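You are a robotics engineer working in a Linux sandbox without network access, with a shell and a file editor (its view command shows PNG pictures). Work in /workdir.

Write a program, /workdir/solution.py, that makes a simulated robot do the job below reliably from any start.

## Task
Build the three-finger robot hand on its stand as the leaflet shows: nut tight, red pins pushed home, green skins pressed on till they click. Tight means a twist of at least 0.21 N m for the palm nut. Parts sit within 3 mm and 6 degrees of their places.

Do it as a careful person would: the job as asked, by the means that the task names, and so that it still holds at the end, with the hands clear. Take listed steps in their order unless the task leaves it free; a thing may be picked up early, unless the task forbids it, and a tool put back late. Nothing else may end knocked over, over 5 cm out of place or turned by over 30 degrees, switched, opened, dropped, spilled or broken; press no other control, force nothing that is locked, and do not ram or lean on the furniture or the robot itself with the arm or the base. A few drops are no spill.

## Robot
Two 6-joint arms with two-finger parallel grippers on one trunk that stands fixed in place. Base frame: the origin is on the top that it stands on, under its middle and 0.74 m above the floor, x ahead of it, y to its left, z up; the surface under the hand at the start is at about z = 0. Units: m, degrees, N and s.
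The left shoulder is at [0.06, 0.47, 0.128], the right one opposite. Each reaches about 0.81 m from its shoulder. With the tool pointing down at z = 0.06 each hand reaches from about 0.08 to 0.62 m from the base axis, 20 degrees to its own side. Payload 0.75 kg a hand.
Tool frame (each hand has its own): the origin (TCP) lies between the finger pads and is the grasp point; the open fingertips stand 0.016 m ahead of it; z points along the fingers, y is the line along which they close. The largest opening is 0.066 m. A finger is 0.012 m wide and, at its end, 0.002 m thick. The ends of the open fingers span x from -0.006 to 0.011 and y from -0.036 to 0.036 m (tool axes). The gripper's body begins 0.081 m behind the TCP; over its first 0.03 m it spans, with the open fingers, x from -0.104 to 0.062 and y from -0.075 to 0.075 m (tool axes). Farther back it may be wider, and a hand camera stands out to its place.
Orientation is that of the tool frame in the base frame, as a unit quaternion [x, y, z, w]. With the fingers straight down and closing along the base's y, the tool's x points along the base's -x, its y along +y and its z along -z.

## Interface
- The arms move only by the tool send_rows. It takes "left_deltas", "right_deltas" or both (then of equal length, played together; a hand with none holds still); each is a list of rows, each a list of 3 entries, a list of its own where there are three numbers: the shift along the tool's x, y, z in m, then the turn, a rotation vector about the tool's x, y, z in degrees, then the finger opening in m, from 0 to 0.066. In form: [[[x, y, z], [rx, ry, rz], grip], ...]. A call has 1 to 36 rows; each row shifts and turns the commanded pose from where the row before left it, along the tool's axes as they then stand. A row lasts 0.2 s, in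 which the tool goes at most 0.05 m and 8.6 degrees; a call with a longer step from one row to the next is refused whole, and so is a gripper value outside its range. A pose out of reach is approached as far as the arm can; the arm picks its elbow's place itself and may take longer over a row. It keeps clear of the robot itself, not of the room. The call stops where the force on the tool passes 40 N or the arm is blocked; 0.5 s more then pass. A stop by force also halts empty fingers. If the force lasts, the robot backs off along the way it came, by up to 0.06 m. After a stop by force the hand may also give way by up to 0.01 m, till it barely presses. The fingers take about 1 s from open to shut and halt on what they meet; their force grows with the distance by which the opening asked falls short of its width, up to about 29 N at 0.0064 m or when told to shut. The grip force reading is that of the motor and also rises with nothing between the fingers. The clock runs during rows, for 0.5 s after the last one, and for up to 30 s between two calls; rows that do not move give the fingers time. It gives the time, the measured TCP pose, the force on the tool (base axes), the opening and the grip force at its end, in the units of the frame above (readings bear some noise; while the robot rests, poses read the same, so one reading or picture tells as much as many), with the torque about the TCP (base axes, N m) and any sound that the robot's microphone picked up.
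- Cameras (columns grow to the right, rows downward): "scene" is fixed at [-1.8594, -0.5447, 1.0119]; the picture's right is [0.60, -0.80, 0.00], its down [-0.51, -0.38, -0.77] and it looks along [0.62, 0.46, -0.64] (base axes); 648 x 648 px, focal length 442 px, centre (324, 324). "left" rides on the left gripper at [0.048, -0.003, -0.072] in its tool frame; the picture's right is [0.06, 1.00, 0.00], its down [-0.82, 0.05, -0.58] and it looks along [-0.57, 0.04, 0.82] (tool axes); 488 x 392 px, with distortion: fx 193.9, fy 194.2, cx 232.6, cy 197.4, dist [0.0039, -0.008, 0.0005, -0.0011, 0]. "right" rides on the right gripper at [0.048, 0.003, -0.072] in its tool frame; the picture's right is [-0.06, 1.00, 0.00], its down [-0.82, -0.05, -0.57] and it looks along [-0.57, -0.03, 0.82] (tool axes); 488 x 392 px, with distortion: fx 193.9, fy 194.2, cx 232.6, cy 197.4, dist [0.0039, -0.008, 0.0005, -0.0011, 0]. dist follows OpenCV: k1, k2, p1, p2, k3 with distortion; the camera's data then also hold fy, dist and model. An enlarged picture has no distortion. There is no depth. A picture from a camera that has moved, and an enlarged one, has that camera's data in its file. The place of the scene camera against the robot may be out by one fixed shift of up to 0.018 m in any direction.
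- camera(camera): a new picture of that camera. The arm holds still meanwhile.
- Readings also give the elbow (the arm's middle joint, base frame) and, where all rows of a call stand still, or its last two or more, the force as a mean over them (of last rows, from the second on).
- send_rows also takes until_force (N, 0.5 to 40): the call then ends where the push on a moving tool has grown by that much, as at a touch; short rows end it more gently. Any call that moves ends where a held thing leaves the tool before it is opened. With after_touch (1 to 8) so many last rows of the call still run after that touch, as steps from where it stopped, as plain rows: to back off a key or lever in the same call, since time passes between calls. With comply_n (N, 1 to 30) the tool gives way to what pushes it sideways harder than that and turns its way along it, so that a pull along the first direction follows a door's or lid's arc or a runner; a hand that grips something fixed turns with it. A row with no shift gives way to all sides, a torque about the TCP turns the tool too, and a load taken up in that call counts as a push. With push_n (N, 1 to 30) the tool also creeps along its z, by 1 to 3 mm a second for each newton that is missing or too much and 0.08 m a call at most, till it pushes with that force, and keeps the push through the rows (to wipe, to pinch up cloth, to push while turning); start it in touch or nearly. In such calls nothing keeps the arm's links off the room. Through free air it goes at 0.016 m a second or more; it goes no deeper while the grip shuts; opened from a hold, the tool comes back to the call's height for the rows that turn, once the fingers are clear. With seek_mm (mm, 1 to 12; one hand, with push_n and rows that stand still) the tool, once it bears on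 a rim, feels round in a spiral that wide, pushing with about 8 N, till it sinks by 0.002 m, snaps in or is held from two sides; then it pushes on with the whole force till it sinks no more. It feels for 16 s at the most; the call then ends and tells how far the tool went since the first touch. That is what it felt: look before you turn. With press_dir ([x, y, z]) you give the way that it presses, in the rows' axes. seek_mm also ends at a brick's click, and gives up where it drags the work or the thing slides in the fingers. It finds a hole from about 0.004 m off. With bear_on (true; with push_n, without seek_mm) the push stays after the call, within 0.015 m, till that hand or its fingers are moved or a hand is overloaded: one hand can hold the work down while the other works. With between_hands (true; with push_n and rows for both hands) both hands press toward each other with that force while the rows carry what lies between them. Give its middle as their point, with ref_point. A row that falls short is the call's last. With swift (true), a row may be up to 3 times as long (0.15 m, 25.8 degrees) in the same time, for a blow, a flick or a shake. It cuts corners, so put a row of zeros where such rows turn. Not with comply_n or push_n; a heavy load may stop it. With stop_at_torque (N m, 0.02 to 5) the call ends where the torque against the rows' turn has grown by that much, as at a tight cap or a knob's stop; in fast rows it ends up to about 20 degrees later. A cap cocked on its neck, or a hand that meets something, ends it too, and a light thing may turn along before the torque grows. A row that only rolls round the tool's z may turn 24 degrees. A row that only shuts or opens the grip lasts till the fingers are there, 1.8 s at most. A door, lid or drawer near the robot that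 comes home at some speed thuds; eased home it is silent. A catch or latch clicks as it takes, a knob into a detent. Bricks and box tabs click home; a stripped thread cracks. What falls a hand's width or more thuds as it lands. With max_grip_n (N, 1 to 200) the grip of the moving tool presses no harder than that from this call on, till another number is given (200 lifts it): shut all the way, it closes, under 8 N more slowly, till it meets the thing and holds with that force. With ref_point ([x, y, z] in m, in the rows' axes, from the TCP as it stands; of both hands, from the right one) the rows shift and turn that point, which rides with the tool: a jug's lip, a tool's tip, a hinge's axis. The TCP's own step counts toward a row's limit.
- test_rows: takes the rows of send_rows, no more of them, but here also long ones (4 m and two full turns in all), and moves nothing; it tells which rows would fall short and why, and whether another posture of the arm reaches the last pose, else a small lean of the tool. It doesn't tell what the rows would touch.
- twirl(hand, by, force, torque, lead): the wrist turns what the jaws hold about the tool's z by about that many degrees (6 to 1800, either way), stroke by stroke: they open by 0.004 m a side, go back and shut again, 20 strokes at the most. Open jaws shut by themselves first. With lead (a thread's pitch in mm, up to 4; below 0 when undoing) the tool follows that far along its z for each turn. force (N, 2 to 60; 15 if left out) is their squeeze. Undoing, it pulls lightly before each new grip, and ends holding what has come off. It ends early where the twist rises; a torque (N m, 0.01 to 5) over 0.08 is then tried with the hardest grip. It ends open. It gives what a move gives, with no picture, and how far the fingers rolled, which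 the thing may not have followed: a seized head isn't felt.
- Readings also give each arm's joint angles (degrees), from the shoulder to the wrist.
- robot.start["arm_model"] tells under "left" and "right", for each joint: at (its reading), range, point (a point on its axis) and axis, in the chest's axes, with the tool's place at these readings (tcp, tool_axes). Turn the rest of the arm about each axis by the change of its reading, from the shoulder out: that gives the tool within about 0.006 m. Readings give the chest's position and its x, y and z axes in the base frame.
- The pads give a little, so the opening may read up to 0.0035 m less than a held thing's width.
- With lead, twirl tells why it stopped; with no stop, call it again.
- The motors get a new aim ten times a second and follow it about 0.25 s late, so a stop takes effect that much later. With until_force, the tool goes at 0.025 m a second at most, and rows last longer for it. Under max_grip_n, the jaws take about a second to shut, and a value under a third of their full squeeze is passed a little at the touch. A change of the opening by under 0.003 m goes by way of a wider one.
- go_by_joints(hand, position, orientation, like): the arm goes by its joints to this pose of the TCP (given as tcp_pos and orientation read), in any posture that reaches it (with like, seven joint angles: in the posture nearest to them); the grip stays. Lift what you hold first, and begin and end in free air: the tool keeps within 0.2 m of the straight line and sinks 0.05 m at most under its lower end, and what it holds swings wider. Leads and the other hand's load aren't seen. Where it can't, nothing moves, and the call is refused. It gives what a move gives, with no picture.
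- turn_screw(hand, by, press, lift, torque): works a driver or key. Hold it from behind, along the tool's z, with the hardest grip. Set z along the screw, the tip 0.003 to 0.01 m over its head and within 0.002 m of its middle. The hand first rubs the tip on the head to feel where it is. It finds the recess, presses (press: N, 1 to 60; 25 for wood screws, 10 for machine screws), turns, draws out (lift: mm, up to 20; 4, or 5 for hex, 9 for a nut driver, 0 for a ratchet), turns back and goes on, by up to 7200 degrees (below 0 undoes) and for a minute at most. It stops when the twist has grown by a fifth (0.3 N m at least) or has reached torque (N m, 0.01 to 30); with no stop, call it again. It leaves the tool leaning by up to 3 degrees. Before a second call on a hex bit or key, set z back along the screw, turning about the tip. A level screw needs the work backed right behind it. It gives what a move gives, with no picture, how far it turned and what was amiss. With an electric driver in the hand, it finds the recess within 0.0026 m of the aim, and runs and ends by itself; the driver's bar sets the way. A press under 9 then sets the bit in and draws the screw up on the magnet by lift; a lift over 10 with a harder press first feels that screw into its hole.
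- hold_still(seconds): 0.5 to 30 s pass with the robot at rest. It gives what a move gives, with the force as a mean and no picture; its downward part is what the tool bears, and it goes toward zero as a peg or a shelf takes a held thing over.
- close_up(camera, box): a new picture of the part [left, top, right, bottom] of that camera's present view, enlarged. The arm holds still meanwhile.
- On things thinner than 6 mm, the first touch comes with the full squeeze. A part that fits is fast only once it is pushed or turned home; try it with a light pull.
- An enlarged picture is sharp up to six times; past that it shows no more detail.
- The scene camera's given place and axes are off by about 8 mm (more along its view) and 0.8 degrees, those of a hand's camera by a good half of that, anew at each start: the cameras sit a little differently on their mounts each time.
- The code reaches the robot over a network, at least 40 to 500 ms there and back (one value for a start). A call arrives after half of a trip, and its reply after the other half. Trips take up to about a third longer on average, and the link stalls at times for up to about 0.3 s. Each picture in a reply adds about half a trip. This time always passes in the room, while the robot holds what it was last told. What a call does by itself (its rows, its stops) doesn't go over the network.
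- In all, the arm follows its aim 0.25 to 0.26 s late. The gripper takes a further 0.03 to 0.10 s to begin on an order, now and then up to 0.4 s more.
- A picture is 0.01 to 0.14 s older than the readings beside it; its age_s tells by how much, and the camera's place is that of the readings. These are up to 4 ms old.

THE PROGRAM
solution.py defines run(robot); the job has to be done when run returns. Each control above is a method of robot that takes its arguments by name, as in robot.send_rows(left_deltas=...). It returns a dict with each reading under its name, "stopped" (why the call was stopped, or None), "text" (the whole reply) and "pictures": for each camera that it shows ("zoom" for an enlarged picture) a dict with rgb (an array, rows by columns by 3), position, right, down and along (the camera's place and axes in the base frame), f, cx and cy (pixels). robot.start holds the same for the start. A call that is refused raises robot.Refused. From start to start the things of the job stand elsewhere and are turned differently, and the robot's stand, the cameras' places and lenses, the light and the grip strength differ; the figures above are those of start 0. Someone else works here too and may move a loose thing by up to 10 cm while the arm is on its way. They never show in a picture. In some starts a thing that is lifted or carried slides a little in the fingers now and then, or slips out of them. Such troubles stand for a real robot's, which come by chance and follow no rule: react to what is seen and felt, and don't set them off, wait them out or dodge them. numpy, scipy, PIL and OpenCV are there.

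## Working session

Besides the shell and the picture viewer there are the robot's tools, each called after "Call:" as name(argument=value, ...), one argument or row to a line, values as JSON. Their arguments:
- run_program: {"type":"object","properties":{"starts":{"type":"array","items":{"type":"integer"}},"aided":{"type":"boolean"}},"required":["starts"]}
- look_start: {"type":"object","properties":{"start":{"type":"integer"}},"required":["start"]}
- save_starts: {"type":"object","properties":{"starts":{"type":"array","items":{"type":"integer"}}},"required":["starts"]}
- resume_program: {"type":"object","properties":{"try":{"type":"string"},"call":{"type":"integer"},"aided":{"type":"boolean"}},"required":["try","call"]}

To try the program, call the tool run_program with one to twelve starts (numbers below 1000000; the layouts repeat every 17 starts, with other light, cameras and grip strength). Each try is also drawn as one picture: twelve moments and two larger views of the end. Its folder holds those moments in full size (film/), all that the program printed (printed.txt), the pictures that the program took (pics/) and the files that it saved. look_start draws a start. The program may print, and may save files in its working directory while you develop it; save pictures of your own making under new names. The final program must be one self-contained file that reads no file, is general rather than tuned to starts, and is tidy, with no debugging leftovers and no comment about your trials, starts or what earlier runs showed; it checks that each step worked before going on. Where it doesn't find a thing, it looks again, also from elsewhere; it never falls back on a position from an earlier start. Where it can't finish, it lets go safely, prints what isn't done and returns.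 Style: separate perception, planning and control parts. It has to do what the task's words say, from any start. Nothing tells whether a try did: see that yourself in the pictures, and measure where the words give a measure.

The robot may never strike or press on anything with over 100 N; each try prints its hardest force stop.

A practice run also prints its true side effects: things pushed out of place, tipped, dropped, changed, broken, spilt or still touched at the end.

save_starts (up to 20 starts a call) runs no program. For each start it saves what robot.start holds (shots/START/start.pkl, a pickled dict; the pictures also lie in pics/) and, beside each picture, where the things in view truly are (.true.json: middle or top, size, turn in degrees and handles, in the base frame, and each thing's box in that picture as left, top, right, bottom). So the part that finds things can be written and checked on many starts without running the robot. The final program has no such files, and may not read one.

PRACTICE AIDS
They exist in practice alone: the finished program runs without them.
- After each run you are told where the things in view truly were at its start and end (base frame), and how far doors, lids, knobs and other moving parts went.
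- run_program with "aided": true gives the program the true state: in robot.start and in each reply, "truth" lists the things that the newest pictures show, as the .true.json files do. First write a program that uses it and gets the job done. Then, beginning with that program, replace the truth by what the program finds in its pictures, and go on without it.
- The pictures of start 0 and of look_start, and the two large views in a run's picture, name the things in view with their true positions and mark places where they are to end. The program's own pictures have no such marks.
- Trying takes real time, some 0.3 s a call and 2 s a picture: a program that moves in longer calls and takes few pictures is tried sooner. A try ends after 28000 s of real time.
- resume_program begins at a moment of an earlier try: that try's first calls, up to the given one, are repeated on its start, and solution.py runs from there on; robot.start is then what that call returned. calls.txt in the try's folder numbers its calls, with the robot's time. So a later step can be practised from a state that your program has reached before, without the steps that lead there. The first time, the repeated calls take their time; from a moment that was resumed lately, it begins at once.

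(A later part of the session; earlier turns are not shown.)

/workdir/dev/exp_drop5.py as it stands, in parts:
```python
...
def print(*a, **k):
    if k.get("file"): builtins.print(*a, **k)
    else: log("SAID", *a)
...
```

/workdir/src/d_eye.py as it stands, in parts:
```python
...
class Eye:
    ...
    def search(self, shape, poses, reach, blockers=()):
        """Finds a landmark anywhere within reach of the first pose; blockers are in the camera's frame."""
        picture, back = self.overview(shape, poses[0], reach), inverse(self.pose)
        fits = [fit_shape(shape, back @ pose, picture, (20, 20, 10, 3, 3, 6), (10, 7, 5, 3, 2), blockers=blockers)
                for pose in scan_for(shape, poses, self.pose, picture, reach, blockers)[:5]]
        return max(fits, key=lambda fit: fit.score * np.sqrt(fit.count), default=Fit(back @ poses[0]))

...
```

```bash
cd /workdir; cat src/f_job*
```

```text
# ======================================================================================
# Control: what one hand does with the parts
# ======================================================================================

TIGHT = 0.21        # N m
PITCH = 1.0         # of the stud's thread
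WRIST_DRAG = 0.06   # N m of the twist that is read go into the wrist's own friction
SEEN = 0.58         # the share of a part's edges that has to be found
SEEN_WHOLE = 0.5    # the same for a kit or the stand, whose parts have some play
SPOTTED = 0.66      # the same for a part that may be anywhere,
SURE = 0.73         # for one that needs no second look,
SEEN_AGAIN = 0.48   # and for one that has just been found there
DETOUR = 8.0        # the cost of setting a part down to take it anew
PATIENCE = 12       # how many steps may fail with one part


def assembly(base, placed):
    shape = Shape().add(base)
    for other, pose in placed:
        shape.add(other, pose)
    return shape


def is_seated(kind, offset):
    middle = (0, 0, kind.top / 2)
    return np.linalg.norm(carry(offset, middle) - middle) < 2.3 and lean(offset) < 4.5


class Hand:
    """One arm with its camera, the kit in front of it and its own idea of where things are."""

    def __init__(self, robot, side, board, parts, everything):
        self.arm = Arm(robot, side)
        self.eye = Eye(robot, self.arm)
        self.board, self.parts, self.everything = board, parts, everything
        self.sense = 1 if side == "left" else -1
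        self.kit = self.stand = None
        self.part = self.held = None

    def kit_shape(self, without=None):
        return assembly(self.board, [(p.kind.shape, p.rest) for p in self.parts if p.state == "loose" and p is not without])

    def stand_shape(self, without=None):
        """The stand with its parts; one that has not been checked yet only hides what lies behind it."""
        return assembly(STAND, [(p.kind.shape if p.state == "built" else p.kind.shape.bulk(), p.seat)
                                for p in self.everything if p.state in ("placed", "built") and p is not without])

    def built(self, without=None):
        return Shape().add(self.stand_shape(without).add(PLATE), self.stand)

    def scenery(self, without=None):
        return self.built(without).add(self.kit_shape(without), self.kit)

    def skyline(self):
        """The height of what stands on the bench."""
        return max([84.0] + [p.seat[2, 3] + p.kind.top + p.kind.plunge * (p.state == "placed")
                             for p in self.everything if p.state in ("placed", "built")])

    def blockers(self):
        found = [self.eye.fingers()]
        if self.part:
            found.append((self.part.kind.shape, inverse(self.eye.mount) @ self.held))
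        return found

    def travel(self, tool):
        """Goes to a distant pose, with the hand and what it holds above all that stands on the bench."""
        points = np.concatenate([BODY, finger_points(OPEN)])
        if self.part:
            points = np.concatenate([points, carry(self.held, self.part.kind.shape.surface())])
        lowest = min((points @ up).min() for up in (self.arm.pose[2, :3], tool[2, :3], (0, 0, -1)))
        self.arm.travel(tool, self.skyline() + 17 - lowest)

    def retire(self):
        """Takes the hand out of the way, to its own side."""
        self.travel(shift(220, 330 * self.sense, 260) @ pointing_down(-40 * self.sense))

    # ---- looking ----

    def register(self, fit, anew):
        calibration = self.arm.calibration
        if anew or not calibration.learn(self.arm.joints, self.eye.mount, fit):
            calibration.adopt(self.eye.pose @ fit.pose)
            if not calibration.learn(self.arm.joints, self.eye.mount, fit):
                return None
        return calibration.landmark()

    def survey(self, shape, middle, turns):
        """Searches the bench round a place for a landmark, from one viewpoint after another."""
        for aside, reach in ((45, 100), (0, 130), (80, 130), (20, 180)):
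            self.travel(viewpoint(self.arm, np.array([*middle, 30]), 230 + reach, aside * self.sense))
            fit = self.eye.search(shape, [shift(*middle) @ spin(z=turn) for turn in turns], reach, self.blockers())
            pose = self.register(fit, True) if fit.score > SEEN_WHOLE and fit.count > 120 else None
            if pose is not None:
                return pose
        raise Trouble("a kit or the stand is not to be seen")

    def follow(self, shape, pose, anew, reach=12.0):
        """Looks at a landmark from where the hand is; gives its pose, or None if it is not there."""
        fit = self.eye.sight(shape, inverse(self.eye.pose) @ pose, (8, 8, 5, 2, 2, 4), self.blockers(), reach)
        return self.register(fit, anew) if fit.score > SEEN_WHOLE and fit.count > 60 else None

    def find_kit(self):
        """Finds the kit and, by looking at it from several sides, how the joints' readings are out."""
        around = shift(120, 240 * self.sense) @ spin(z=-90) if self.kit is None else self.kit
        self.kit = self.survey(self.kit_shape(), around[:2, 3], heading(around) + np.arange(-30, 31, 6))
        for distance, aside in ((240, -10), (220, 110)):
            self.travel(viewpoint(self.arm, carry(self.kit, (0, 20, 20)), distance, aside * self.sense))
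            self.see_kit(False, reach=20)

    def see_kit(self, anew, reach=12.0):
        seen = self.follow(self.kit_shape(), self.kit, anew, reach)
        self.kit = self.kit if seen is None else seen

    def find_stand(self, around):
        self.stand = self.survey(self.stand_shape(), around[:2, 3], heading(around) + np.arange(-56, 57, 8))

    def see_stand(self, anew, reach=12.0):
        """Looks at the stand from where the hand is, then from a little higher, or else searches for it."""
        seen = self.follow(self.stand_shape(), self.stand, anew, reach)
        if seen is None:
            self.arm.move(raised(self.arm.pose, 12))
            seen = self.follow(self.stand_shape(), self.stand, True, 15)
        if seen is None:
            if self.part and self.part.kind is COVER:
                self.put_back(self.part)
            self.find_stand(self.stand)
            raise Trouble("the stand had to be found anew")
        self.stand = seen

    def play_of(self, parts):
        """How far these built parts stand off their seats, as one level shift and turn in the stand's frame."""
        back, square = inverse(self.eye.pose), slab((-10, 10), (-10, 10), [0])
        here, there = [], []
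        for other in parts:
            seat, top = back @ self.stand @ other.seat, shift(z=other.kind.top)
            blockers = self.blockers() + [(self.built(without=other), back)]
            fit = self.eye.sight(other.kind.shape, seat, (0.7, 0.7, 0.05, 0.7, 0.7, 1.5), blockers, 2, seat @ top)
            offset = inverse(seat) @ fit.pose if fit.score > 0.4 and fit.count > 25 else np.eye(4)
            here.append(carry(other.seat @ top, square))
            there.append(carry(other.seat @ offset @ top, square))
        return level_match(np.concatenate(here), np.concatenate(there)) if parts else np.eye(4)

    def look_at_held(self):
        """Measures how the part sits in the fingers, in which it may have slid or swung; tells whether it was seen."""
        back, shape, fingers = inverse(self.eye.mount), self.part.kind.shape, [self.eye.fingers()]
        pads, pose = back @ shift(PAD, 0, TIPS - 4), back @ self.held
        fit = self.eye.sight(shape, pose, (0.8, 0.5, 0.8, 1, 1.5, 1), fingers, 5, pads)
        change = np.abs(offset_of(inverse(pads) @ fit.pose @ inverse(pose) @ pads))
        if fit.score < 0.75 or (change > (1.5, 1.5, 1.5, 3, 3, 3)).any():
            swung = [pads @ spin(y=angle) @ inverse(pads) @ pose for angle in (-30, -20, -10, 10, 20, 30)]
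            loose = self.eye.sight(shape, pose, (5, 0.5, 5, 1.5, 15, 1.5), fingers, 12, pads, swung)
            fit = loose if loose.score > fit.score else fit
        if fit.score < SEEN and self.part.kind in (KNUCKLE, LINK):
            fit = self.eye.sight(shape, pose @ spin(z=90), (3, 1.5, 3, 2, 8, 2), fingers, 8, pads)
        if fit.score < 0.9 and self.part.kind is NUT:
            other = self.eye.sight(shape, pose @ shift(z=16.9) @ spin(x=180), (2, 0.5, 2, 1, 3, 1), fingers, 5, pads)
            fit = other if other.score > fit.score + 0.03 else fit
        if fit.score > SEEN:
            self.held = self.eye.mount @ fit.pose
        return fit.score > SEEN

    def spot(self, part, place, reach):
        """How well a lost part shows in its slot or within reach of a place, and its pose in the kit's frame."""
        self.see_kit(False)
        back, kind = inverse(self.eye.pose), part.kind
        blockers, kit = [self.eye.fingers(), (self.scenery(), back)], back @ self.kit
        fits = [self.eye.sight(kind.shape, kit @ part.slot, IN_SLOT, blockers, 4), self.eye.spot(kind, place, reach, blockers)]
        if kind is LINK:    # it may stand on the rim of its socket
            fits.append(self.eye.sight(kind.shape, kit @ raised(part.slot, kind.plunge), IN_SLOT, blockers, 8))
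        fit = max(fits, key=Fit.evidence)
        return fit.score, part.slot if fit is fits[0] else inverse(kit) @ fit.pose

    def look_for(self, part):
        """Searches for a part that was moved or dropped: where it was last, then on and round the stand and the kit."""
        arm, kind = self.arm, part.kind
        self.find_kit()
        arm.grip(OPEN)
        last, stand = (self.kit @ part.rest)[:2, 3], self.stand[:2, 3]
        places = [(last, 5, 115), (self.kit[:2, 3], 5, 150), (stand + (20, 90 * self.sense), 0, 160)]
        if np.linalg.norm(last - stand) < 100:
            places.insert(0, (stand, 81 if kind is COVER else 53, 65))
            with suppress(Trouble):
                self.view_seat(part, -30)
                if self.inspect(part) is not None:
                    part.state = "placed"
                    return
        for middle, height, reach in places:
            best, place = SPOTTED, np.array([*middle, height])
            for aside in (0, 70, -50):
                self.travel(viewpoint(arm, place, 170 + reach, (aside + 10 * len(part.tried)) * self.sense))
                score, rest = self.spot(part, place, reach)
                if score > best:
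                    best, part.rest = score, rest
                if best > SURE:
                    break
            if best > SPOTTED:
                part.state = "loose"
                return
        raise Trouble("it is nowhere to be seen")

    # ---- fetching ----

    def onward(self, part, clutter, held):
        """The cost of going on with a part that is held so, and whether that is to its seat or first to a new grasp."""
        arm, kind = self.arm, part.kind
        direct = best_seating(arm, kind, self.stand @ part.seat, clutter, self.skyline(), held)[0]
        if direct < DETOUR or part.rest is part.slot:
            return direct, "held"
        detour = DETOUR + min(best_setting_down(arm, kind, self.kit @ part.slot, clutter, held)[0], 40)
        return min((direct, "held"), (detour, "ill held"))

    def take_hold(self, part, resting, leeway):
        """Grips a part that is expected in this pose; tells whether it was there."""
        arm, kind, scenery = self.arm, part.kind, self.scenery(without=part)
        clutter = Clutter(scenery)
        grasp, width, state = choose_grasp(arm, part, resting, clutter, partial(self.onward, part, clutter))
        part.tried.append(grasp)
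        arm.opening = width + kind.spare
        self.travel(raised(resting @ grasp, 45))
        back = inverse(self.eye.pose)
        fit = self.eye.sight(kind.shape, back @ resting, leeway, [self.eye.fingers(), (scenery, back)], 10,
                             back @ kind.shape.middle(resting))
        if fit.score < (SEEN if leeway is IN_SLOT else SEEN_AGAIN):
            return False
        resting = self.eye.pose @ fit.pose
        way = Approach(resting @ grasp, (PAD, 0, TIPS))
        arm.move(way.at(14 if leeway is IN_SLOT else 42), speed=40)
        if arm.lower(way, 0) > 3.5:
            arm.move(way.at(45), speed=30, free=False)
            raise Trouble("something is in the fingers' way")
        arm.relax()
        arm.settle(way, 0, 1.0)
        self.held = inverse(arm.pose) @ resting
        self.held[1, 3] = inverse(grasp)[1, 3]
        arm.grip(0)
        if not width - 4 < arm.gap < width + 2:
            arm.grip(width + kind.spare)
            raise Trouble("the fingers did not close on it")
        self.part, part.state = part, state
        return True

    def fetch(self, part):
        arm, leeway = self.arm, IN_SLOT
        if part.rest is not part.slot:      # if anything goes amiss with it, it is looked for anew
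            part.state, leeway = "lost", (LEVEL, ASKEW)
        if not self.take_hold(part, self.kit @ part.rest, leeway):
            part.state = "lost"
            raise Trouble("it is not in its place")
        arm.move(raised(arm.pose, 30), speed=30, free=False)
        arm.move(raised(arm.pose, 25))

    def check_hold(self):
        """Notes it if the part has slipped out of the fingers."""
        arm, part = self.arm, self.part
        arm.grip(0)
        if arm.gap < 0.4 * part.kind.width:
            part.state, part.rest = "lost", inverse(self.kit) @ arm.pose @ self.held
            part.tool, self.part = inverse(self.stand) @ arm.pose, None

    def put_back(self, part):
        """Sets the held part down in its slot, from where it can be taken anew."""
        arm, kind = self.arm, part.kind
        cost, slot = best_setting_down(arm, kind, self.kit @ part.slot, Clutter(self.scenery()), self.held)
        if cost >= 100:
            return self.lay_down(part)
        turn = inverse(self.kit) @ slot
        self.travel(raised(slot @ inverse(self.held), 45))
        self.look_at_held()
        self.see_kit(True)
        way = Approach(self.kit @ turn @ inverse(self.held), carry(self.held, (0, 0, kind.foot)))
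        if kind in (LINK, CORE):
            way = arm.peck(way, kind.plunge, range(16))
            if way is None:
                return self.lay_down(part)
        arm.settle(way, min(arm.left_of(way), 6), 0.7, free=False)
        arm.lower(way, -1)
        self.let_go(part, "loose")
        part.rest = part.slot
        self.withdraw()

    def lay_down(self, part):
        """Lays the held part on a free part of the bench."""
        self.travel(raised(best_laying_down(self.arm, part.kind, self.stand, Clutter(self.scenery()), self.held), 45))
        self.set_down(part)

    def set_down(self, part):
        """Lowers the held part till something bears it, and lets go."""
        arm = self.arm
        arm.lower(Approach(raised(arm.pose, -carry(arm.pose, (PAD, 0, TIPS))[2]), (PAD, 0, TIPS)), 2)
        part.rest = inverse(self.kit) @ arm.pose @ self.held
        self.let_go(part, "loose")
        self.withdraw()

    # ---- fitting ----

    def way_to(self, seat):
        return Approach(seat @ inverse(self.held), carry(self.held, (0, 0, self.part.kind.foot)), seat[:3, 2])

    def bring(self, part):
        """Carries the held part over its seat; gives the pose that it is to take, in the stand's frame."""
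        kind = part.kind
        cost, seat = best_seating(self.arm, kind, self.stand @ part.seat, Clutter(self.built()), self.skyline(), self.held)
        if cost >= 100:
            part.state = "ill held"
            raise Trouble("its seat is out of reach with this grasp")
        turn = inverse(self.stand) @ seat
        self.travel(raised(hovering(kind, seat, self.skyline()), 45 * (kind is PIN)) @ inverse(self.held))
        self.see_stand(True)
        return turn

    def aim(self, part, turn):
        """Gives the way on to the seat, by what the camera sees of the held part and of what it goes onto."""
        if not self.look_at_held():
            raise Trouble("it is not to be seen in the fingers")
        self.see_stand(False, reach=5)
        return self.way_to(self.stand @ self.play_of(part.onto) @ turn)

    def start_in(self, part, turn):
        """Starts the held part into or onto its seat, taking aim anew after a few misses; gives the way on."""
        arm, kind, way = self.arm, part.kind, self.way_to(self.stand @ turn)
        for look in range(4):
            arm.settle(way, kind.plunge + kind.standoff, 2.0)
            way = self.aim(part, turn)
            entered = arm.peck(way, kind.plunge, (0, 2 * look + 1, 2 * look + 2))
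            if entered:
                return entered
        raise Trouble("it does not go in")

    def press(self, part, way):
        """Presses the held part on, harder and harder, till it is there."""
        arm, kind = self.arm, part.kind
        short = PIN_SHORT * (kind is PIN)
        gap = arm.lower(way, short)
        for force in {PIN: (1, 2.5, 4), SKIN: (5, 9, 13, 17, 22, 28)}.get(kind, (5, 10, 14)):
            gap = arm.press(way, max(gap - 5, short - 1), force)
            part.fast = kind is SKIN and "snap" in " ".join(arm.heard)
            if part.fast or (gap < short + 1.2 and kind is not SKIN):
                return
        if kind is SKIN:
            raise Trouble("it does not click")
        if gap > short + 2.5:
            raise Trouble("it sticks short of its seat")

    def fit(self, part):
        arm, kind = self.arm, part.kind
        self.look_at_held()
        if kind is not PIN and carry(inverse(self.held), (PAD, 0, TIPS))[2] > kind.tips + 6:
            part.state = "ill held"
            raise Trouble("it has slid to the fingertips")
        way = self.start_in(part, self.bring(part))
        arm.heard.clear()
        try:
            if kind is not NUT:
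                self.press(part, way)
        except Trouble:
            arm.move(arm.pose, way.at(kind.plunge + 9), speed=20, free=False)
            raise
        gap = arm.left_of(way)
        if kind is KNUCKLE:     # the cover goes on only if the knuckles stand in the middle of their pockets
            arm.move(way.at(gap + 1.2), free=False)
            arm.settle(way, gap + 1.2, 0.2, free=False)
        if kind is NUT:
            self.screw_down(part, gap)
        else:
            self.let_go(part, "placed")
        if kind is PIN:
            self.push_pin(part, gap, 3.5)
        self.withdraw()

    def let_go(self, part, state):
        arm = self.arm
        arm.relax()
        arm.grip(max(arm.gap, part.kind.width - 3) + part.kind.release)
        part.state, part.tool, self.part = state, inverse(self.stand) @ arm.pose, None

    def withdraw(self):
        arm = self.arm
        arm.move(arm.pose @ shift(z=-30), raised(arm.pose @ shift(z=-30), 15), speed=40)

    def push_pin(self, part, gap, firm):
        """Pushes a pin that sticks out by this much home with the shut fingertips, with this force at least."""
        arm, seat, tool = self.arm, self.stand @ part.seat, self.stand @ part.tool
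        edge = np.array([PAD - 5 * np.sign(tool[:3, 0] @ seat[:3, 2]), 0, TIPS - 3])
        tool[:3, 3] += carry(seat, (0, 0, PIN.top)) - carry(tool, edge)
        way = Approach(tool, edge, seat[:3, 2])
        if arm.pose[2, 3] > tool[2, 3] + 15:
            self.travel(raised(way.at(gap + 6), 40))
        arm.move(way.at(gap + 6), speed=30)
        arm.grip(0.5)
        arm.settle(way, gap + 5, 1.0)
        for force in (2, 3.5, 5, 7, 9):
            gap = arm.press(way, max(gap - 8, -1), force)
            if force >= firm and gap < 1.8:
                break
        arm.move(way.at(10), speed=30, free=False)
        arm.opening, part.fast = 30, True

    # ---- checking ----

    def view_seat(self, part, aside):
        self.travel(viewpoint(self.arm, (self.stand @ part.seat)[:3, 3], 200, aside, 0 if part.kind is PIN else 30))

    def inspect(self, part):
        """How a part lies against its seat, or None if it is not there. A fault has to show from two places."""
        kind, faults = part.kind, []
        leeway = (0.4, 0.4, 5, 1, 1, 0.01) if kind is PIN else (1, 1, 5, 2, 2, 2 if kind.turns else 0.01)
        for aside in (None, 0, 60, -60):
            if aside is not None:
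                self.view_seat(part, aside)
            self.see_stand(True)
            back = inverse(self.eye.pose)
            seat = back @ self.stand @ part.seat
            proud = [seat @ shift(z=kind.plunge * share) for share in (0.3, 0.6)]
            blockers = [self.eye.fingers(), (self.built(without=part), back)]
            fit = self.eye.sight(kind.shape, seat, leeway, blockers, 6, None, proud, -2.2)
            if fit.score > SEEN and fit.count > 20:
                offset = inverse(seat) @ fit.pose
                if is_seated(kind, offset) or faults:
                    return offset
                faults.append(offset)
        return faults[0] if faults else None

    def finish(self, part):
        """Checks a part that was let go of on its seat, and does what is still wanting."""
        kind, offset = part.kind, self.inspect(part)
        if offset is None:
            part.state, part.rest = "lost", inverse(self.kit) @ self.stand @ part.seat
            raise Trouble("it is not on its seat")
        if kind is SKIN and part.fast or is_seated(kind, offset) and (part.fast or kind not in (NUT, PIN, SKIN)):
            part.state = "built"
            return
        if kind is PIN:
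            self.push_pin(part, offset[2, 3], 5)
        elif self.take_hold(part, self.stand @ part.seat @ offset, (LEVEL, ASKEW)):
            if kind is NUT:
                self.screw_down(part, offset[2, 3])
            else:
                self.arm.move(raised(self.arm.pose, kind.plunge + 10), speed=20, free=False)
                raise Trouble("it was not seated")
        self.withdraw()
        raise Trouble("it was not home")

    # ---- the nut ----

    def regrip_nut(self, seat, height):
        """Turns the open hand back and grips the nut again; gives its height over its seat."""
        arm = self.arm
        arm.roll(stroke_ends(arm)[0], 24, rest=3)
        fit = self.eye.sight(NUT.shape, inverse(self.eye.pose) @ raised(seat, height), (1.5, 1.5, 1, 0.3, 0.3, 0.01),
                             [self.eye.fingers()], 4)
        if fit.score < SEEN:
            raise Trouble("it is not on the stud")
        nut, tool = self.eye.pose @ fit.pose, arm.pose
        tool[:3, 3] = carry(nut, (0, 0, NUT.tips + 1 + TIPS))
        arm.settle(Approach(tool, (0, 0, TIPS)), 0, 0.6)
        arm.grip(0)
        return (inverse(seat) @ nut)[2, 3]

    def tighten(self):
        """Turns on in small steps till the twist is there or the fingers creep off; gives the greatest twist."""
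        arm, twists, start = self.arm, [0.0, 0.0], self.arm.pose[:2, 3]
        for _ in range(min(14, stroke_ends(arm)[1] // 2)):
            arm.roll(2.5, 1.25, rest=3)
            twists.append(-arm.twist - WRIST_DRAG)
            if np.mean(twists[-3:]) > 1.35 * TIGHT or np.linalg.norm(arm.pose[:2, 3] - start) > 1.2:
                break
        return np.convolve(twists + [0.0], np.ones(3) / 3, "valid").max()

    def screw_down(self, part, height):
        """Runs the held nut down the stud, stroke by stroke, tightens it and lets go."""
        arm, seat, margin = self.arm, self.stand @ part.seat, 0.25
        for _ in range(20):
            arm.move(raised(arm.pose, -1.5 if height > 4.5 else 0), free=False)
            before = arm.joints[5]
            ran = arm.roll(max(stroke_ends(arm)[1], 5), 12 if height > 1.5 else 4, stop_at_torque=0.15)
            height -= abs(arm.joints[5] - before) / 360 * PITCH
            if arm.gap < NUT.width - 6:
                raise Trouble("the fingers slid off it")
            if not ran and height < 1.5:
                part.fast, margin = self.tighten() > (1 + margin) * TIGHT, 0.7 * margin
            self.let_go(part, "placed")
            if part.fast:
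                return
            height = self.regrip_nut(seat, height)
        arm.grip(arm.gap + 9)
        raise Trouble("it does not get tight")


# ======================================================================================
# The job
# ======================================================================================

def install(hand, part):
    """Takes one part from the kit to its seat, going back a step wherever one does not work."""
    steps = {"lost": hand.look_for, "loose": hand.fetch, "ill held": hand.put_back, "held": hand.fit, "placed": hand.finish}
    troubles = 0
    for _ in range(3 * PATIENCE):
        try:
            steps[part.state](part)
        except Trouble as trouble:
            print(f"{part.kind.name}: {trouble}")
            troubles += 1
            if hand.part:
                hand.check_hold()
            if troubles % 3 == 0:
                part.state = {"held": "ill held", "loose": "lost"}.get(part.state, part.state)
        if part.state == "built":
            return
        if troubles > PATIENCE:
            break
    raise Trouble(f"a {part.kind.name} could not be fitted")


def leave(hand):
    """Sets down whatever the hand holds and takes it out of the way."""
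    for step in (hand.put_back, hand.set_down):
        if hand.part:
            with suppress(Trouble):
                step(hand.part)
    for _ in range(3):
        with suppress(Trouble):
            return hand.retire()
    print(f"The {hand.arm.side} hand could not be taken clear.")


def run(robot):
    palm, digits = leaflet()
    parts, stand = palm + digits, shift(175, -35)
    for side, board, share in (("left", make_knuckle_kit(), palm), ("right", make_finger_kit(), digits)):
        hand = Hand(robot, side, board, share, parts)
        try:
            hand.find_kit()
            hand.find_stand(stand)
            for part in share:
                install(hand, part)
            stand = hand.stand
        except Trouble as trouble:
            print(f"Giving up ({trouble}). Not done:", ", ".join(p.kind.name for p in parts if p.state != "built"))
            return
        finally:
            leave(hand)
    print("The hand is built.")
```

```bash
cd /workdir; cat src/e_control*; cat src/b_parts*; cat dev/v.py
```

```text
# ======================================================================================
# Control: one arm with its soft, sticky joints
# ======================================================================================

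STIFFNESS = np.array([43, 265, 227, 78, 37, 10.4])      # of the joints, in N m a radian


class Trouble(Exception):
    """A step did not work."""


class Linkage:
    """The kinematics of one arm, in the terms of its own readings."""

    def __init__(self, start, side):
        model = start["arm_model"][side]
        self.used = [i for i, axis in enumerate(model["axis"]) if np.linalg.norm(axis) > 0.5]
        chest = np.eye(4)
        chest[:3, :3], chest[:3, 3] = np.array(start["chest axes"]).T, np.array(start["chest position"]) * 1000
        self.home = np.array(model["at"])[self.used]
        self.limits = np.array(model["range"])[self.used]
        self.points = carry(chest, np.array(model["point"])[self.used] * 1000)
        self.axes = unit(np.array(model["axis"])[self.used] @ chest[:3, :3].T)
        self.tool = chest @ frame(np.array(model["tcp"]) * 1000,
                                  Rotation.from_matrix(np.array(model["tool_axes"]).T).as_rotvec(degrees=True))
        self.handedness = np.sign(self.axes[5] @ self.tool[:3, 2])

    def _chain(self, joints):
        pose, points, axes = np.eye(4), [], []
        for point, axis, angle in zip(self.points, self.axes, joints - self.home):
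            points.append(carry(pose, point))
            axes.append(pose[:3, :3] @ axis)
            step = frame(turn=axis * angle)
            step[:3, 3] = point - step[:3, :3] @ point
            pose = pose @ step
        return pose @ self.tool, np.array(points), np.array(axes)

    def pose(self, joints):
        return self._chain(joints)[0]

    def jacobian(self, joints):
        pose, points, axes = self._chain(joints)
        return np.vstack([np.radians(np.cross(axes, pose[:3, 3] - points)).T, axes.T])

    def solve(self, goal, near):
        """The joint angles for a pose, found from a posture near it."""
        joints = np.array(near, float)
        for _ in range(60):
            pose, points, axes = self._chain(joints)
            error = np.r_[goal[:3, 3] - pose[:3, 3], turn_of(goal @ inverse(pose))]
            if np.abs(error).max() < 1e-4:
                return joints
            jacobian = np.vstack([np.radians(np.cross(axes, pose[:3, 3] - points)).T, axes.T])
            step = np.linalg.solve(jacobian.T @ jacobian + 1e-4 * np.eye(6), jacobian.T @ error)
            joints += step * min(1.0, 20 / np.abs(step).max())
        return None

    def within_stops(self, joints):
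        """The posture itself, or else one short of the end stops with the same place for the tool, turned a little."""
        low, high = self.limits[:, 0] + 2, self.limits[:, 1] - 2
        if self.room(joints) >= 2:
            return joints
        back = inverse(self.pose(joints))
        return least_squares(lambda other: offset_of(back @ self.pose(other)) * (5, 5, 5, 1, 1, 1),
                             np.clip(joints, low, high), bounds=(low, high), max_nfev=30).x

    def posture(self, goal):
        """The elbow-up joint angles for a pose that points roughly down, or None."""
        sense = self.axes[0, 2]
        azimuth = np.degrees(np.arctan2(*(goal[:2, 3] - self.points[0, :2])[::-1]))
        joints = np.array([sense * azimuth, 0, 100, 0, 80, 0.0])
        upright = self.pose(joints)
        joints[5] = self.handedness * heading(inverse(upright) @ goal)
        joints = self.solve(goal, joints)
        return None if joints is None else wrap(joints)

    def stretch(self, joints):
        """The distance from shoulder to wrist, as a share of the longest."""
        shoulder, elbow, _, wrist = self._chain(joints)[1][1:5]
        return np.linalg.norm(wrist - shoulder) / (np.linalg.norm(elbow - shoulder) + np.linalg.norm(wrist - elbow))

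    def drawn_in(self, pose):
        """The pose itself, or else leaning outward as far as it takes for the wrist to be within reach."""
        shoulder, elbow, _, wrist = self.points[1:5]
        longest = np.linalg.norm(elbow - shoulder) + np.linalg.norm(wrist - elbow)
        wrist, pose = carry(inverse(self.tool), wrist), pose.copy()
        step = frame(turn=0.25 * unit(np.cross(pose[:3, 3] - shoulder, (0, 0, 1))))[:3, :3]
        for _ in range(160):
            if np.linalg.norm(carry(pose, wrist) - shoulder) < 0.986 * longest:
                break
            pose[:3, :3] = step @ pose[:3, :3]
        return pose

    def reach(self, joints):
        """How far out from the shoulder the wrist is."""
        points = self._chain(joints)[1]
        return np.linalg.norm((points[4] - points[1])[:2])

    def room(self, joints):
        """How far the posture stays from the nearest end stop."""
        if joints is None:
            return -180.0
        return np.minimum(joints - self.limits[:, 0], self.limits[:, 1] - joints).min()


class Friction:
    """How far each joint's command has to lead it before it breaks loose; learnt from where moves end."""

    def __init__(self, linkage):
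        self.linkage = linkage
        self.scale = np.ones(6)
        self.doubt = np.tile(np.diag([0.2 ** 2, 0.2 ** 2]), (6, 1, 1))      # of each joint's command and scale

    def sag(self, joints):
        """The lead that makes up for the arm's weight."""
        return np.array([0, (105 - self.linkage.reach(joints)) / 290, -0.37, 0, 0, 0])

    def band(self, joints):
        return self.scale * (0.15, 0.3 + self.linkage.reach(joints) / 555, 0.42, 0.1, 0.2, 0.18)

    def lose_track(self):
        self.doubt[:, 0, 1] = self.doubt[:, 1, 0] = 0
        self.doubt[:, 0, 0] = 0.3 ** 2

    def learn(self, joints, travel, way, lead):
        """After a free move that pulled joints this way with this lead: how far the command is out."""
        usual, error = self.band(joints) / self.scale, np.zeros(6)
        scatter = np.square(np.linalg.pinv(self.linkage.jacobian(joints))) @ np.square([0.55] * 3 + [0.1] * 3)
        self.doubt += np.diag([0.02 + 0.002 * travel, 0.005 + 0.0003 * travel]) ** 2
        for j in np.flatnonzero(way):
            slope = np.array([1.0, way[j] * usual[j]])
            gain = self.doubt[j] @ slope / (slope @ self.doubt[j] @ slope + scatter[j] + 0.06 ** 2)
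            error[j], growth = gain * (lead[j] - way[j] * usual[j] * self.scale[j])
            self.scale[j] = np.clip(self.scale[j] + growth, 0.5, 2.0)
            self.doubt[j] -= np.outer(gain, slope @ self.doubt[j])
        return error


class Arm:
    """Moves one hand. Its poses are true ones: the readings mended by the calibration."""

    def __init__(self, robot, side):
        self.robot, self.side = robot, side
        self.linkage = Linkage(robot.start, side)
        self.calibration = Calibration(self.linkage)
        self.friction = Friction(self.linkage)
        self.heard = []
        self.shunned = []       # postures that the robot would not take
        self.read(robot.start)
        self.command = self.joints + 0.75 * self.friction.sag(self.joints)
        self.opening = min(self.gap, OPEN)

    def read(self, reply):
        self.reply = reply
        pose = np.eye(4)
        pose[:3, :3] = Rotation.from_quat(reply[self.side + "_orientation"]).as_matrix()
        pose[:3, 3] = np.array(reply[self.side + "_tcp_pos"]) * 1000
        rough = np.array(reply[self.side + "_joint angles"])[self.linkage.used]
        exact = self.linkage.solve(pose, rough)
        self.joints = rough if exact is None else exact
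        self.gap = reply[self.side + "_finger_gap"] * 1000
        self.force = np.array(reply[self.side + "_force"])
        self.heard += [reply["heard"]] if reply.get("heard") else []
        self.twist = np.array(reply[self.side + "_torque"]) @ pose[:3, 2]
        return reply

    @property
    def pose(self):
        return self.calibration.tool(self.joints)

    def send(self, commands, **options):
        """Plays commanded postures, a row each, from the command that stands."""
        poses = [self.linkage.pose(joints) for joints in [self.command] + list(commands)]
        steps = []
        for one, other in zip(poses, poses[1:]):
            step = offset_of(inverse(one) @ other)
            count = int(max(np.linalg.norm(step[:3]) / 45, np.linalg.norm(step[3:]) / 8)) + 1
            stops = [frame(share * step[:3], share * step[3:]) for share in np.linspace(0, 1, count + 1)]
            steps += [offset_of(inverse(last) @ stop).round(5) for last, stop in zip(stops, stops[1:])]
        return self.send_steps(steps, commands[-1], **options)

    def send_steps(self, steps, command, **options):
        """Plays steps of the tool that lead to this commanded posture; tells whether all of them ran."""
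        rows = [[(step[:3] / 1000).tolist(), step[3:].tolist(), self.opening / 1000] for step in steps]
        for first in range(0, len(rows), 36):
            try:
                reply = self.read(self.robot.send_rows(**{self.side + "_deltas": rows[first:first + 36]}, **options))
            except self.robot.Refused as refusal:
                raise Trouble(f"a move was refused: {refusal}")
            if reply["stopped"]:
                self.start_afresh()
                return False
        self.command = command
        return True

    def start_afresh(self):
        """After a stop the robot takes the pose that it has as its command."""
        self.command = self.joints.copy()
        self.friction.lose_track()

    def relax(self):
        """Takes off whatever force the command still puts on the hand."""
        self.send([self.joints + self.friction.sag(self.joints)] * 3)

    def grip(self, opening):
        self.opening = float(np.clip(opening, 0, OPEN))
        self.send([self.command])

    def play(self, path, free=True, ease=True, load=np.zeros(6)):
        """Follows postures with the command leading by the friction; with ease it ends with the joints slack."""
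        friction, before = self.friction, self.joints
        last, way, commands = before, np.zeros(6), []
        for row, joints in enumerate(path, 1):
            moving = np.abs(joints - last) > 0.06
            way, last = np.where(moving, np.sign(joints - last), way), np.where(moving, joints, last)
            commands.append(joints + friction.sag(joints) + way * friction.band(joints) + load * row / len(path))
        pace = np.abs(path[-1] - ([before] * 3 + list(path))[-4]).max()
        slack = [path[-1] + friction.sag(path[-1])] * ease
        if not self.send(commands + commands[-1:] * int(np.clip(2 + pace / 1.5, 2, 7)) + slack):
            raise Trouble(f"a move was stopped: {self.reply['stopped']}")
        if free:
            if np.abs(path[-1] - self.joints).max() > 4:
                self.shunned.append(path[-1])
                self.start_afresh()
                raise Trouble("a move fell short")
            moved = self.joints - before
            slid = (np.abs(moved) > 0.3) | (way * (path[-1] - self.joints) > 0.3)
            lead = commands[-1] - self.joints - friction.sag(self.joints)
            self.command = self.command - friction.learn(self.joints, np.abs(moved).max(), way * slid, lead)

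    def posture_for(self, pose, near):
        joints = self.calibration.joints_for(self.linkage.drawn_in(pose), near)
        if self.linkage.room(joints) < 1:
            raise Trouble("a pose is out of the arm's reach")
        return joints

    def path_through(self, poses, speed):
        """Postures, a row each, along straight lines through these poses."""
        path, pose = [self.joints], self.pose
        for goal in poses:
            step = offset_of(inverse(pose) @ goal)
            count = int(max(np.linalg.norm(step[:3]) / (0.2 * speed), np.linalg.norm(step[3:]) / 6)) + 1
            for share in np.arange(1, count + 1) / count:
                path.append(self.posture_for(pose @ frame(share * step[:3], share * step[3:]), path[-1]))
            pose = goal
        return path[1:]

    def move(self, *poses, speed=80.0, **options):
        self.play(self.path_through(poses, speed), **options)

    def path_round(self, goal, height, berth):
        """Postures, a row each, to a distant pose; none if they would pass an end stop by much."""
        end, path = self.posture_for(goal, None), []
        for position, share in route(self.pose, goal, height, berth, np.abs(end - self.joints)[3:].max()):
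            joints = self.joints + share * (end - self.joints)
            pose = self.calibration.tool(joints)
            pose[:3, 3] = position
            path.append(self.calibration.joints_for(self.linkage.drawn_in(pose), joints))
        return list(map(self.linkage.within_stops, path)) if min(map(self.linkage.room, path)) > -25 else []

    def travel(self, goal, height):
        """Goes to a distant pose, at this height at least and clear of the mast and the leaflet."""
        needed = min(6, mast_room(self.pose) - 2, mast_room(goal) - 2)
        for berth, higher in ((165, 0), (210, 0), (250, 0), (165, 80), (230, 80)):
            path = self.path_round(goal, height + higher, berth)
            if path and min(mast_room(self.calibration.tool(joints)) for joints in path) > needed:
                return self.play(path)
        raise Trouble("there is no clear way for the arm")

    def roll(self, angle, pace, rest=2, **options):
        """Turns the last joint alone, clockwise as the tool points, by this many degrees a row."""
        count, command = max(1, int(np.ceil(abs(angle) / pace))), self.command.copy()
        command[5] += angle * self.linkage.handedness
        return self.send_steps(np.outer([angle / count] * count + [0.0] * rest, np.eye(6)[5]), command, **options)

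    # ---- along an approach; a gap is what is left of it ----

    def left_of(self, way):
        return way.miss(self.pose)[0]

    def settle(self, way, gap, within, **options):
        """Nudges the hand till it is at this gap and that near the way, asking less each time."""
        for slack in np.linspace(1, 3, 11):
            along, beside = way.miss(self.pose)
            if beside < within * slack and abs(along - gap) < 1.2 * slack:
                break
            self.move(way.at(gap), speed=40, **options)

    def lower(self, way, goal):
        """Goes on in short steps, and so with a light force, as long as the hand follows; gives the gap."""
        aimed = gap = self.left_of(way)
        while aimed > goal and gap < aimed + 2.3:
            aimed = max(gap - 7, goal)
            self.move(way.at(aimed), speed=12, free=False, ease=False)
            gap = self.left_of(way)
        return gap

    def peck(self, way, rim, steps):
        """Starts what is held into a hole whose rim is at this gap; on the rim it lifts and tries a little aside.

        Gives the way on which it went in, or None.
        """
        for step in steps:
            beside = way.aside(step)
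            self.settle(beside, rim + 3, 0.7)
            if self.lower(beside, max(rim - 10, 0)) < 0.8 * rim - 1:
                return beside
            self.move(Approach(self.pose, way.point, way.axis).at(rim + 3 - self.left_of(way)), speed=30, free=False)
        return None

    def press(self, way, goal, force):
        """Goes on towards this gap and presses with a force, which stays on; gives the gap."""
        jacobian = self.linkage.jacobian(self.joints)
        levers = np.degrees(jacobian[:3].T) + np.cross(jacobian[3:].T, self.pose[:3, :3] @ way.point)
        load = np.degrees(levers @ way.axis * -force / 1000 / STIFFNESS)
        path = self.path_through([way.at(goal)], 15)
        self.play(path + path[-1:] * (4 - len(path)), free=False, ease=False, load=load)
        return self.left_of(way)


# ======================================================================================
# The parts, as measured. Each has its origin in the middle of the face that it comes to rest on.
# ======================================================================================

def dome(radius, z):
    return [(radius * np.cos(a), z + radius * np.sin(a)) for a in np.radians([0, 6, 12, 18, 26, 35, 45, 60, 75, 85])]


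def make_stand():
    shape = Shape().turned([(60, 36.1), (60, 50)], spacing=2).turned([(2.85, 50), (2.85, 82.1), (2, 83.2)])
    for k in range(3):
        shape.add(Shape().rim(31.1, 25.1, 50), spin(z=120 * k) @ shift(38))
    for k in range(4):
        shape.add(Shape().turned([(4.4, 14), (4.4, 18.8)]), spin(z=90 * k) @ shift(54.1, 54.1))
    return shape


def make_knuckle():
    half = [(15, 1), (15, 9.9), (10.95, 9.9), (10.95, 41)]
    shape = Shape().box(30, 23.8, 1, 9.9).box(21.9, 23.8, 9.9, 41).bulk().rim(12.3, 10.6, 41)
    shape.prism(half + [(-x, z) for x, z in reversed(half)], 23.8)
    for side in (90, -90):
        shape.add(Shape().ring(3.1, 11.9), shift(z=30.1) @ spin(x=side))
    return shape


def make_cover():
    shape = Shape().turned([(59.85, 0), (59.85, 5)], spacing=2)
    for k in range(3):
        shape.window(spin(z=120 * k) @ shift(38), 23.3, 25.35, 0, 5)
    return shape.turned([(14.8, 5), (14.8, 23)]).ring(3.55, 23)


def make_nut():
    shape = Shape(detail=3.5).turned([(8.65, 0), (8.65, 3)]).turned([(14.8, 3), (14.8, 13.9)])
    return shape.ring(3.25, 13.9).ring(3.25, 0, (0, -1), (0, -1))


def make_link():
    shape = Shape().box(21.95, 19.95, 0, 45.7, fillet=1.05).ring(4.42, 45.7).box(11.5, 9.8, -21, 0)
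    for side in (1, -1):
        for radius, y, z in ((3.1, 4.9, -11.1), (2.75, 10.25, 8.25), (2.75, 10.25, 28.3)):
            shape.add(Shape().ring(radius, y), shift(z=z) @ spin(x=90 * side))
        shape.line((-10, 9.98 * side, 35.8), (10, 9.98 * side, 35.8), (0, side, 0), (0, side, 0))
        shape.line((10.98 * side, -9, 35.8), (10.98 * side, 9, 35.8), (side, 0, 0), (side, 0, 0))
    return shape


def make_pin():
    head = Shape().turned([(5.65, 0), (6.52, 0.87), (6.52, 11.25), (5.72, 12.05)])
    return head.turned([(2, -24.8), (2.63, -23.8), (2.63, 0)])


def make_core():
    shape = Shape().turned([(3, -9), (4, -8), (4, 0)]).turned([(9.42, 0), (9.42, 8.8), (8.9, 9.6)])
    return shape.turned([(5.97, 9.6)] + dome(5.97, 21.3))


def make_skin():
    ball = Shape().turned([(9.4 * np.cos(a), 9.4 * np.sin(a)) for a in np.radians(np.arange(-84, 85, 12))])
    return Shape().turned([(9.4, 0)] + dome(9.4, 17.6)).add(ball, shift(z=17.6) @ spin(x=90))


def make_knuckle_kit():
    return Shape().box(220, 220, 0, 7, spacing=4)


def make_finger_kit():
    shape = Shape().box(200, 220, 0, 7, spacing=4)
    for x in (-62, 0, 62):
        shape.add(Shape().box(20.3, 18.4, 7, 29.6), shift(x, 80)).add(Shape().box(16.3, 16.3, 7, 17.6), shift(x, -32))
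        shape.add(Shape().turned([(4.3, 7), (4.3, 14)]), shift(x, -76.1))
    return shape


def make_finger_outlines(gap):
    """The outlines of both fingertips as their camera sees them, in the tool's frame."""
    shape, facing = Shape(), (0.5, 0, -1)
    for side in (1, -1):
        y = gap / 2
        shape.line((-2.35, side * (y + 0.1), 15), (-16, side * (y + 4), -24), facing, facing, 1.0)
        shape.line((-2, side * y, 16), (8, side * y, 16), facing, facing, 0.6)
        shape.line((7.8, side * (y + 2.4), 15), (13.1, side * (y + 13), -9), facing, facing, 1.0)
    return shape


def slab(xs, ys, zs):
    return [(x, y, z) for x in xs for y in ys for z in zs]


TIPS = 16.0     # from the tool's origin to the fingertips
PAD = 3.0       # the middle of a fingertip, along the tool's x
WEDGE = slab((-2, 8), (0, 2), [16]) + slab((-19.5, 22.5), (4.5, 26), [-38]) + slab((-27, 26), (6.5, 28), [-63])
LOBE = slab((20, 30), (5, 27), [-44]) + slab((20, 33), (6, 28), [-54]) + slab((20, 29), (6.5, 28), [-66])
BLOCKS = (slab((-17, 23), (-75, -40, 0, 40, 75), (-81, -105)), slab((45, 62), (-9, 9), (-70, -90)),
          slab((-60, -82, -104), (-32, 0, 32), (-100, -140)), slab((-28, 0, 28), (-28, 0, 28), (-105, -170, -230)))
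BODY = np.concatenate(BLOCKS).astype(float)


@cache
def make_fingers(gap):
    """Both fingers as solids."""
    shape = Shape()
    for side in (1, -1):
        for corners in (WEDGE, LOBE):
            shape.hull((np.array(corners) + (0, gap / 2, 0)) * (1, side, 1))
    return shape


def make_body():
    """The gripper's body and the wrist as solids."""
    shape = Shape()
    for corners in BLOCKS:
        shape.hull(corners)
    return shape


@cache
def finger_points(gap, upto=TIPS):
    """Points all through both fingers, up to this far along the tool."""
    corners = np.array(WEDGE) + (0, gap / 2, 0)
    one, other = np.triu_indices(len(corners), 1)
    points = np.concatenate([corners[one] + share * (corners[other] - corners[one]) for share in np.linspace(0, 1, 13)])
    points = np.concatenate([points[points[:, 2] <= upto], np.array(LOBE) + (0, gap / 2, 0)])
    return np.concatenate([points, points * (1, -1, 1)])


def make_surroundings():
    """The robot's own mast, which leans back from its foot, and the far part of the bench, where the leaflet stands."""
    shape = Shape().hull(slab((345, 600), (-330, 250), [0]) + slab((440, 600), (-330, 250), [270]))
    shape.turned([(60, 0), (60, 30), (48, 70), (36, 115)])
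    return shape.add(Shape().turned([(22, 0), (22, 600)]), shift(-18, 0, 100) @ spin(y=-16.7))


@dataclass(eq=False)
class Kind:
    """What is known of one sort of part, in its own frame."""
    name: str
    shape: Shape
    turns: tuple        # the turns about z that leave it alike; none for a round part
    width: float        # between the fingers
    tips: float         # where the fingertips grip it
    foot: float         # its lowest point
    top: float
    plunge: float       # the way from the first touch to its seat
    tilts: tuple        # the (lean, roll) with which it may come to rest, the three likeliest first
    spare: float = 11.0     # how much wider the fingers open to take it
    release: float = 9.0    # and to let go of it
    standoff: float = 9.0   # how far before the first touch the camera takes aim
    colour: tuple = ()      # its hue and the heights between which it has it; none for a grey part


KNUCKLE = Kind("knuckle", make_knuckle(), (0, 180), 23.8, 27, 0, 41, 10, ((0, 0), (90, 90), (97, 0)), colour=(212, 0, 42))
COVER = Kind("cover", make_cover(), (0, 120, 240), 29.6, 14.5, 0, 23, 31, ((0, 0),), release=5, standoff=5)
NUT = Kind("nut", make_nut(), (), 29.7, 5, 0, 14, 10, ((0, 0), (25, 0), (90, 0), (180, 0), (160, 0)), colour=(39, 0, 14))
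LINK = Kind("link", make_link(), (0, 180), 19.8, 33, -21, 45.7, 21,
            ((0, 0), (90, 0), (90, 90), (90, 30), (90, 60), (90, 120), (90, 150), (110, 0), (110, 90), (50, 0)))
PIN = Kind("pin", make_pin(), (), 13.0, 0, -24.8, 12, 25, ((81, 0), (90, 0), (101, 0)), spare=8, colour=(3, 0.5, 13))
CORE = Kind("core", make_core(), (), 18.8, 3.5, -9, 27.3, 9, ((0, 0), (106, 0), (124, 0), (90, 0)), colour=(39, 0.5, 9.5))
SKIN = Kind("skin", make_skin(), (), 18.8, 7, 0, 27, 17, ((0, 0), (90, 0)), colour=(145, 0, 28))


@dataclass(eq=False)
class Part:
    """One part with its place in the kit and its seat on the stand."""
    kind: Kind
    slot: np.ndarray
    seat: np.ndarray
    onto: list              # the parts that it goes into or onto

    def __post_init__(self):
        self.state = "loose"    # then "held", "placed" and "built"; "lost" while it has to be searched for
        self.rest = self.slot   # where it was last known to be, in the kit's frame
        self.tool = None        # where the hand let go of it, in the stand's frame
        self.fast = False       # whether it was felt or heard to go home
        self.tried = []         # the grasps with which it has been taken


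def leaflet():
    """The parts in the order of their assembly, for the knuckle kit and for the finger kit."""
    fingers = [(k - 1, spin(z=120 * k) @ shift(38)) for k in range(3)]
    knuckles = [Part(KNUCKLE, shift(66 * x, -62, 7), at @ shift(z=40), []) for x, at in fingers]
    cover = Part(COVER, shift(-38, 38.2, 7) @ spin(z=90), shift(z=50), knuckles)
    nut = Part(NUT, shift(68, 55, 7), shift(z=73), [])

    def three(kind, slot, seat, below):
        return [Part(kind, shift(62 * x) @ slot, at @ seat, [other]) for (x, at), other in zip(fingers, below)]

    links = three(LINK, shift(0, 80, 29.7), shift(z=81), knuckles)
    pins = three(PIN, shift(0, 16, 13.75) @ spin(x=90), shift(0, 12.4, 69.9) @ spin(x=-90), knuckles)
    cores = three(CORE, shift(0, -32, 17.7), shift(z=127.2), links)
    skins = three(SKIN, shift(0, -76.1, 7.45), shift(z=137.2), cores)
    return knuckles + [cover, nut], links + pins + cores + skins


def restings(kind, tilts):
    """The poses in which a loose part rests on a level face with these tilts, with its middle over the origin."""
    poses = []
    for tilt, roll in tilts:
        pose = spin(y=tilt) @ spin(z=roll)
        pose = inverse(kind.shape.middle(pose)) @ pose
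        pose = shift(z=-carry(pose, kind.shape.surface())[:, 2].min()) @ pose
        period = 360 if tilt % 180 else 360 // len(kind.turns) if kind.turns else 1
        poses += [spin(z=yaw) @ pose for yaw in range(0, period, 12)]
    return poses


STAND, GRIPPER, SURROUNDINGS = make_stand(), make_body(), make_surroundings()
PLATE = Shape().box(130, 130, 4, 14, spacing=3)     # the stand's foot, whose edges are too blunt to aim by
#!/usr/bin/env python3
# v.py RUNPREFIX cols scale n1 n2 ... : montage of debug views -> /tmp/m.png
import sys, glob, cv2, numpy as np
d = sorted(glob.glob('/workdir/runs/' + sys.argv[1] + '*'))[0]; cols = int(sys.argv[2]); sc = float(sys.argv[3])
ns = []
for a in sys.argv[4:]:
    ns += list(range(int(a.split('-')[0]), int(a.split('-')[-1]) + 1))
ims = [cv2.imread('%s/v%03d.jpg' % (d, n)) for n in ns]
ims = [cv2.resize(i, None, fx=sc, fy=sc, interpolation=cv2.INTER_AREA) for i in ims if i is not None]
h = max(i.shape[0] for i in ims); w = max(i.shape[1] for i in ims)
M = np.zeros((h * ((len(ims) + cols - 1) // cols), w * cols, 3), np.uint8)
for k, i in enumerate(ims): M[k // cols * h:k // cols * h + i.shape[0], k % cols * w:k % cols * w + i.shape[1]] = i
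cv2.imwrite('/tmp/m.png', M)
```

```bash
cd /workdir; python3 - <<'E'
import glob,re
from PIL import Image, ImageDraw
fs=sorted(glob.glob('runs/033_start1008/pics/*_zoom.png'))
calls={int(l.split()[0]):l.split()[1] for l in open('runs/033_start1008/calls.txt') if l[0].isdigit()}
print(len(fs))
def mont(fs,out,cols=8,w=240):
    rows=(len(fs)+cols-1)//cols
    M=Image.new('RGB',(cols*w,rows*int(w*.82)))
    for i,f in enumerate(fs):
        im=Image.open(f).convert('RGB'); im.thumbnail((w,int(w*.82)))
        n=int(re.search(r'(\d+)_zoom',f).group(1))
        ImageDraw.Draw(im).text((2,2),f"{n} {calls.get(n+1)}s",fill=(255,255,0))
        M.paste(im,((i%cols)*w,(i//cols)*int(w*.82)))
    M.save(out)
mont(fs[:56],'/tmp/m1.png'); mont(fs[56:112],'/tmp/m2.png')
E
```

```text
237
```

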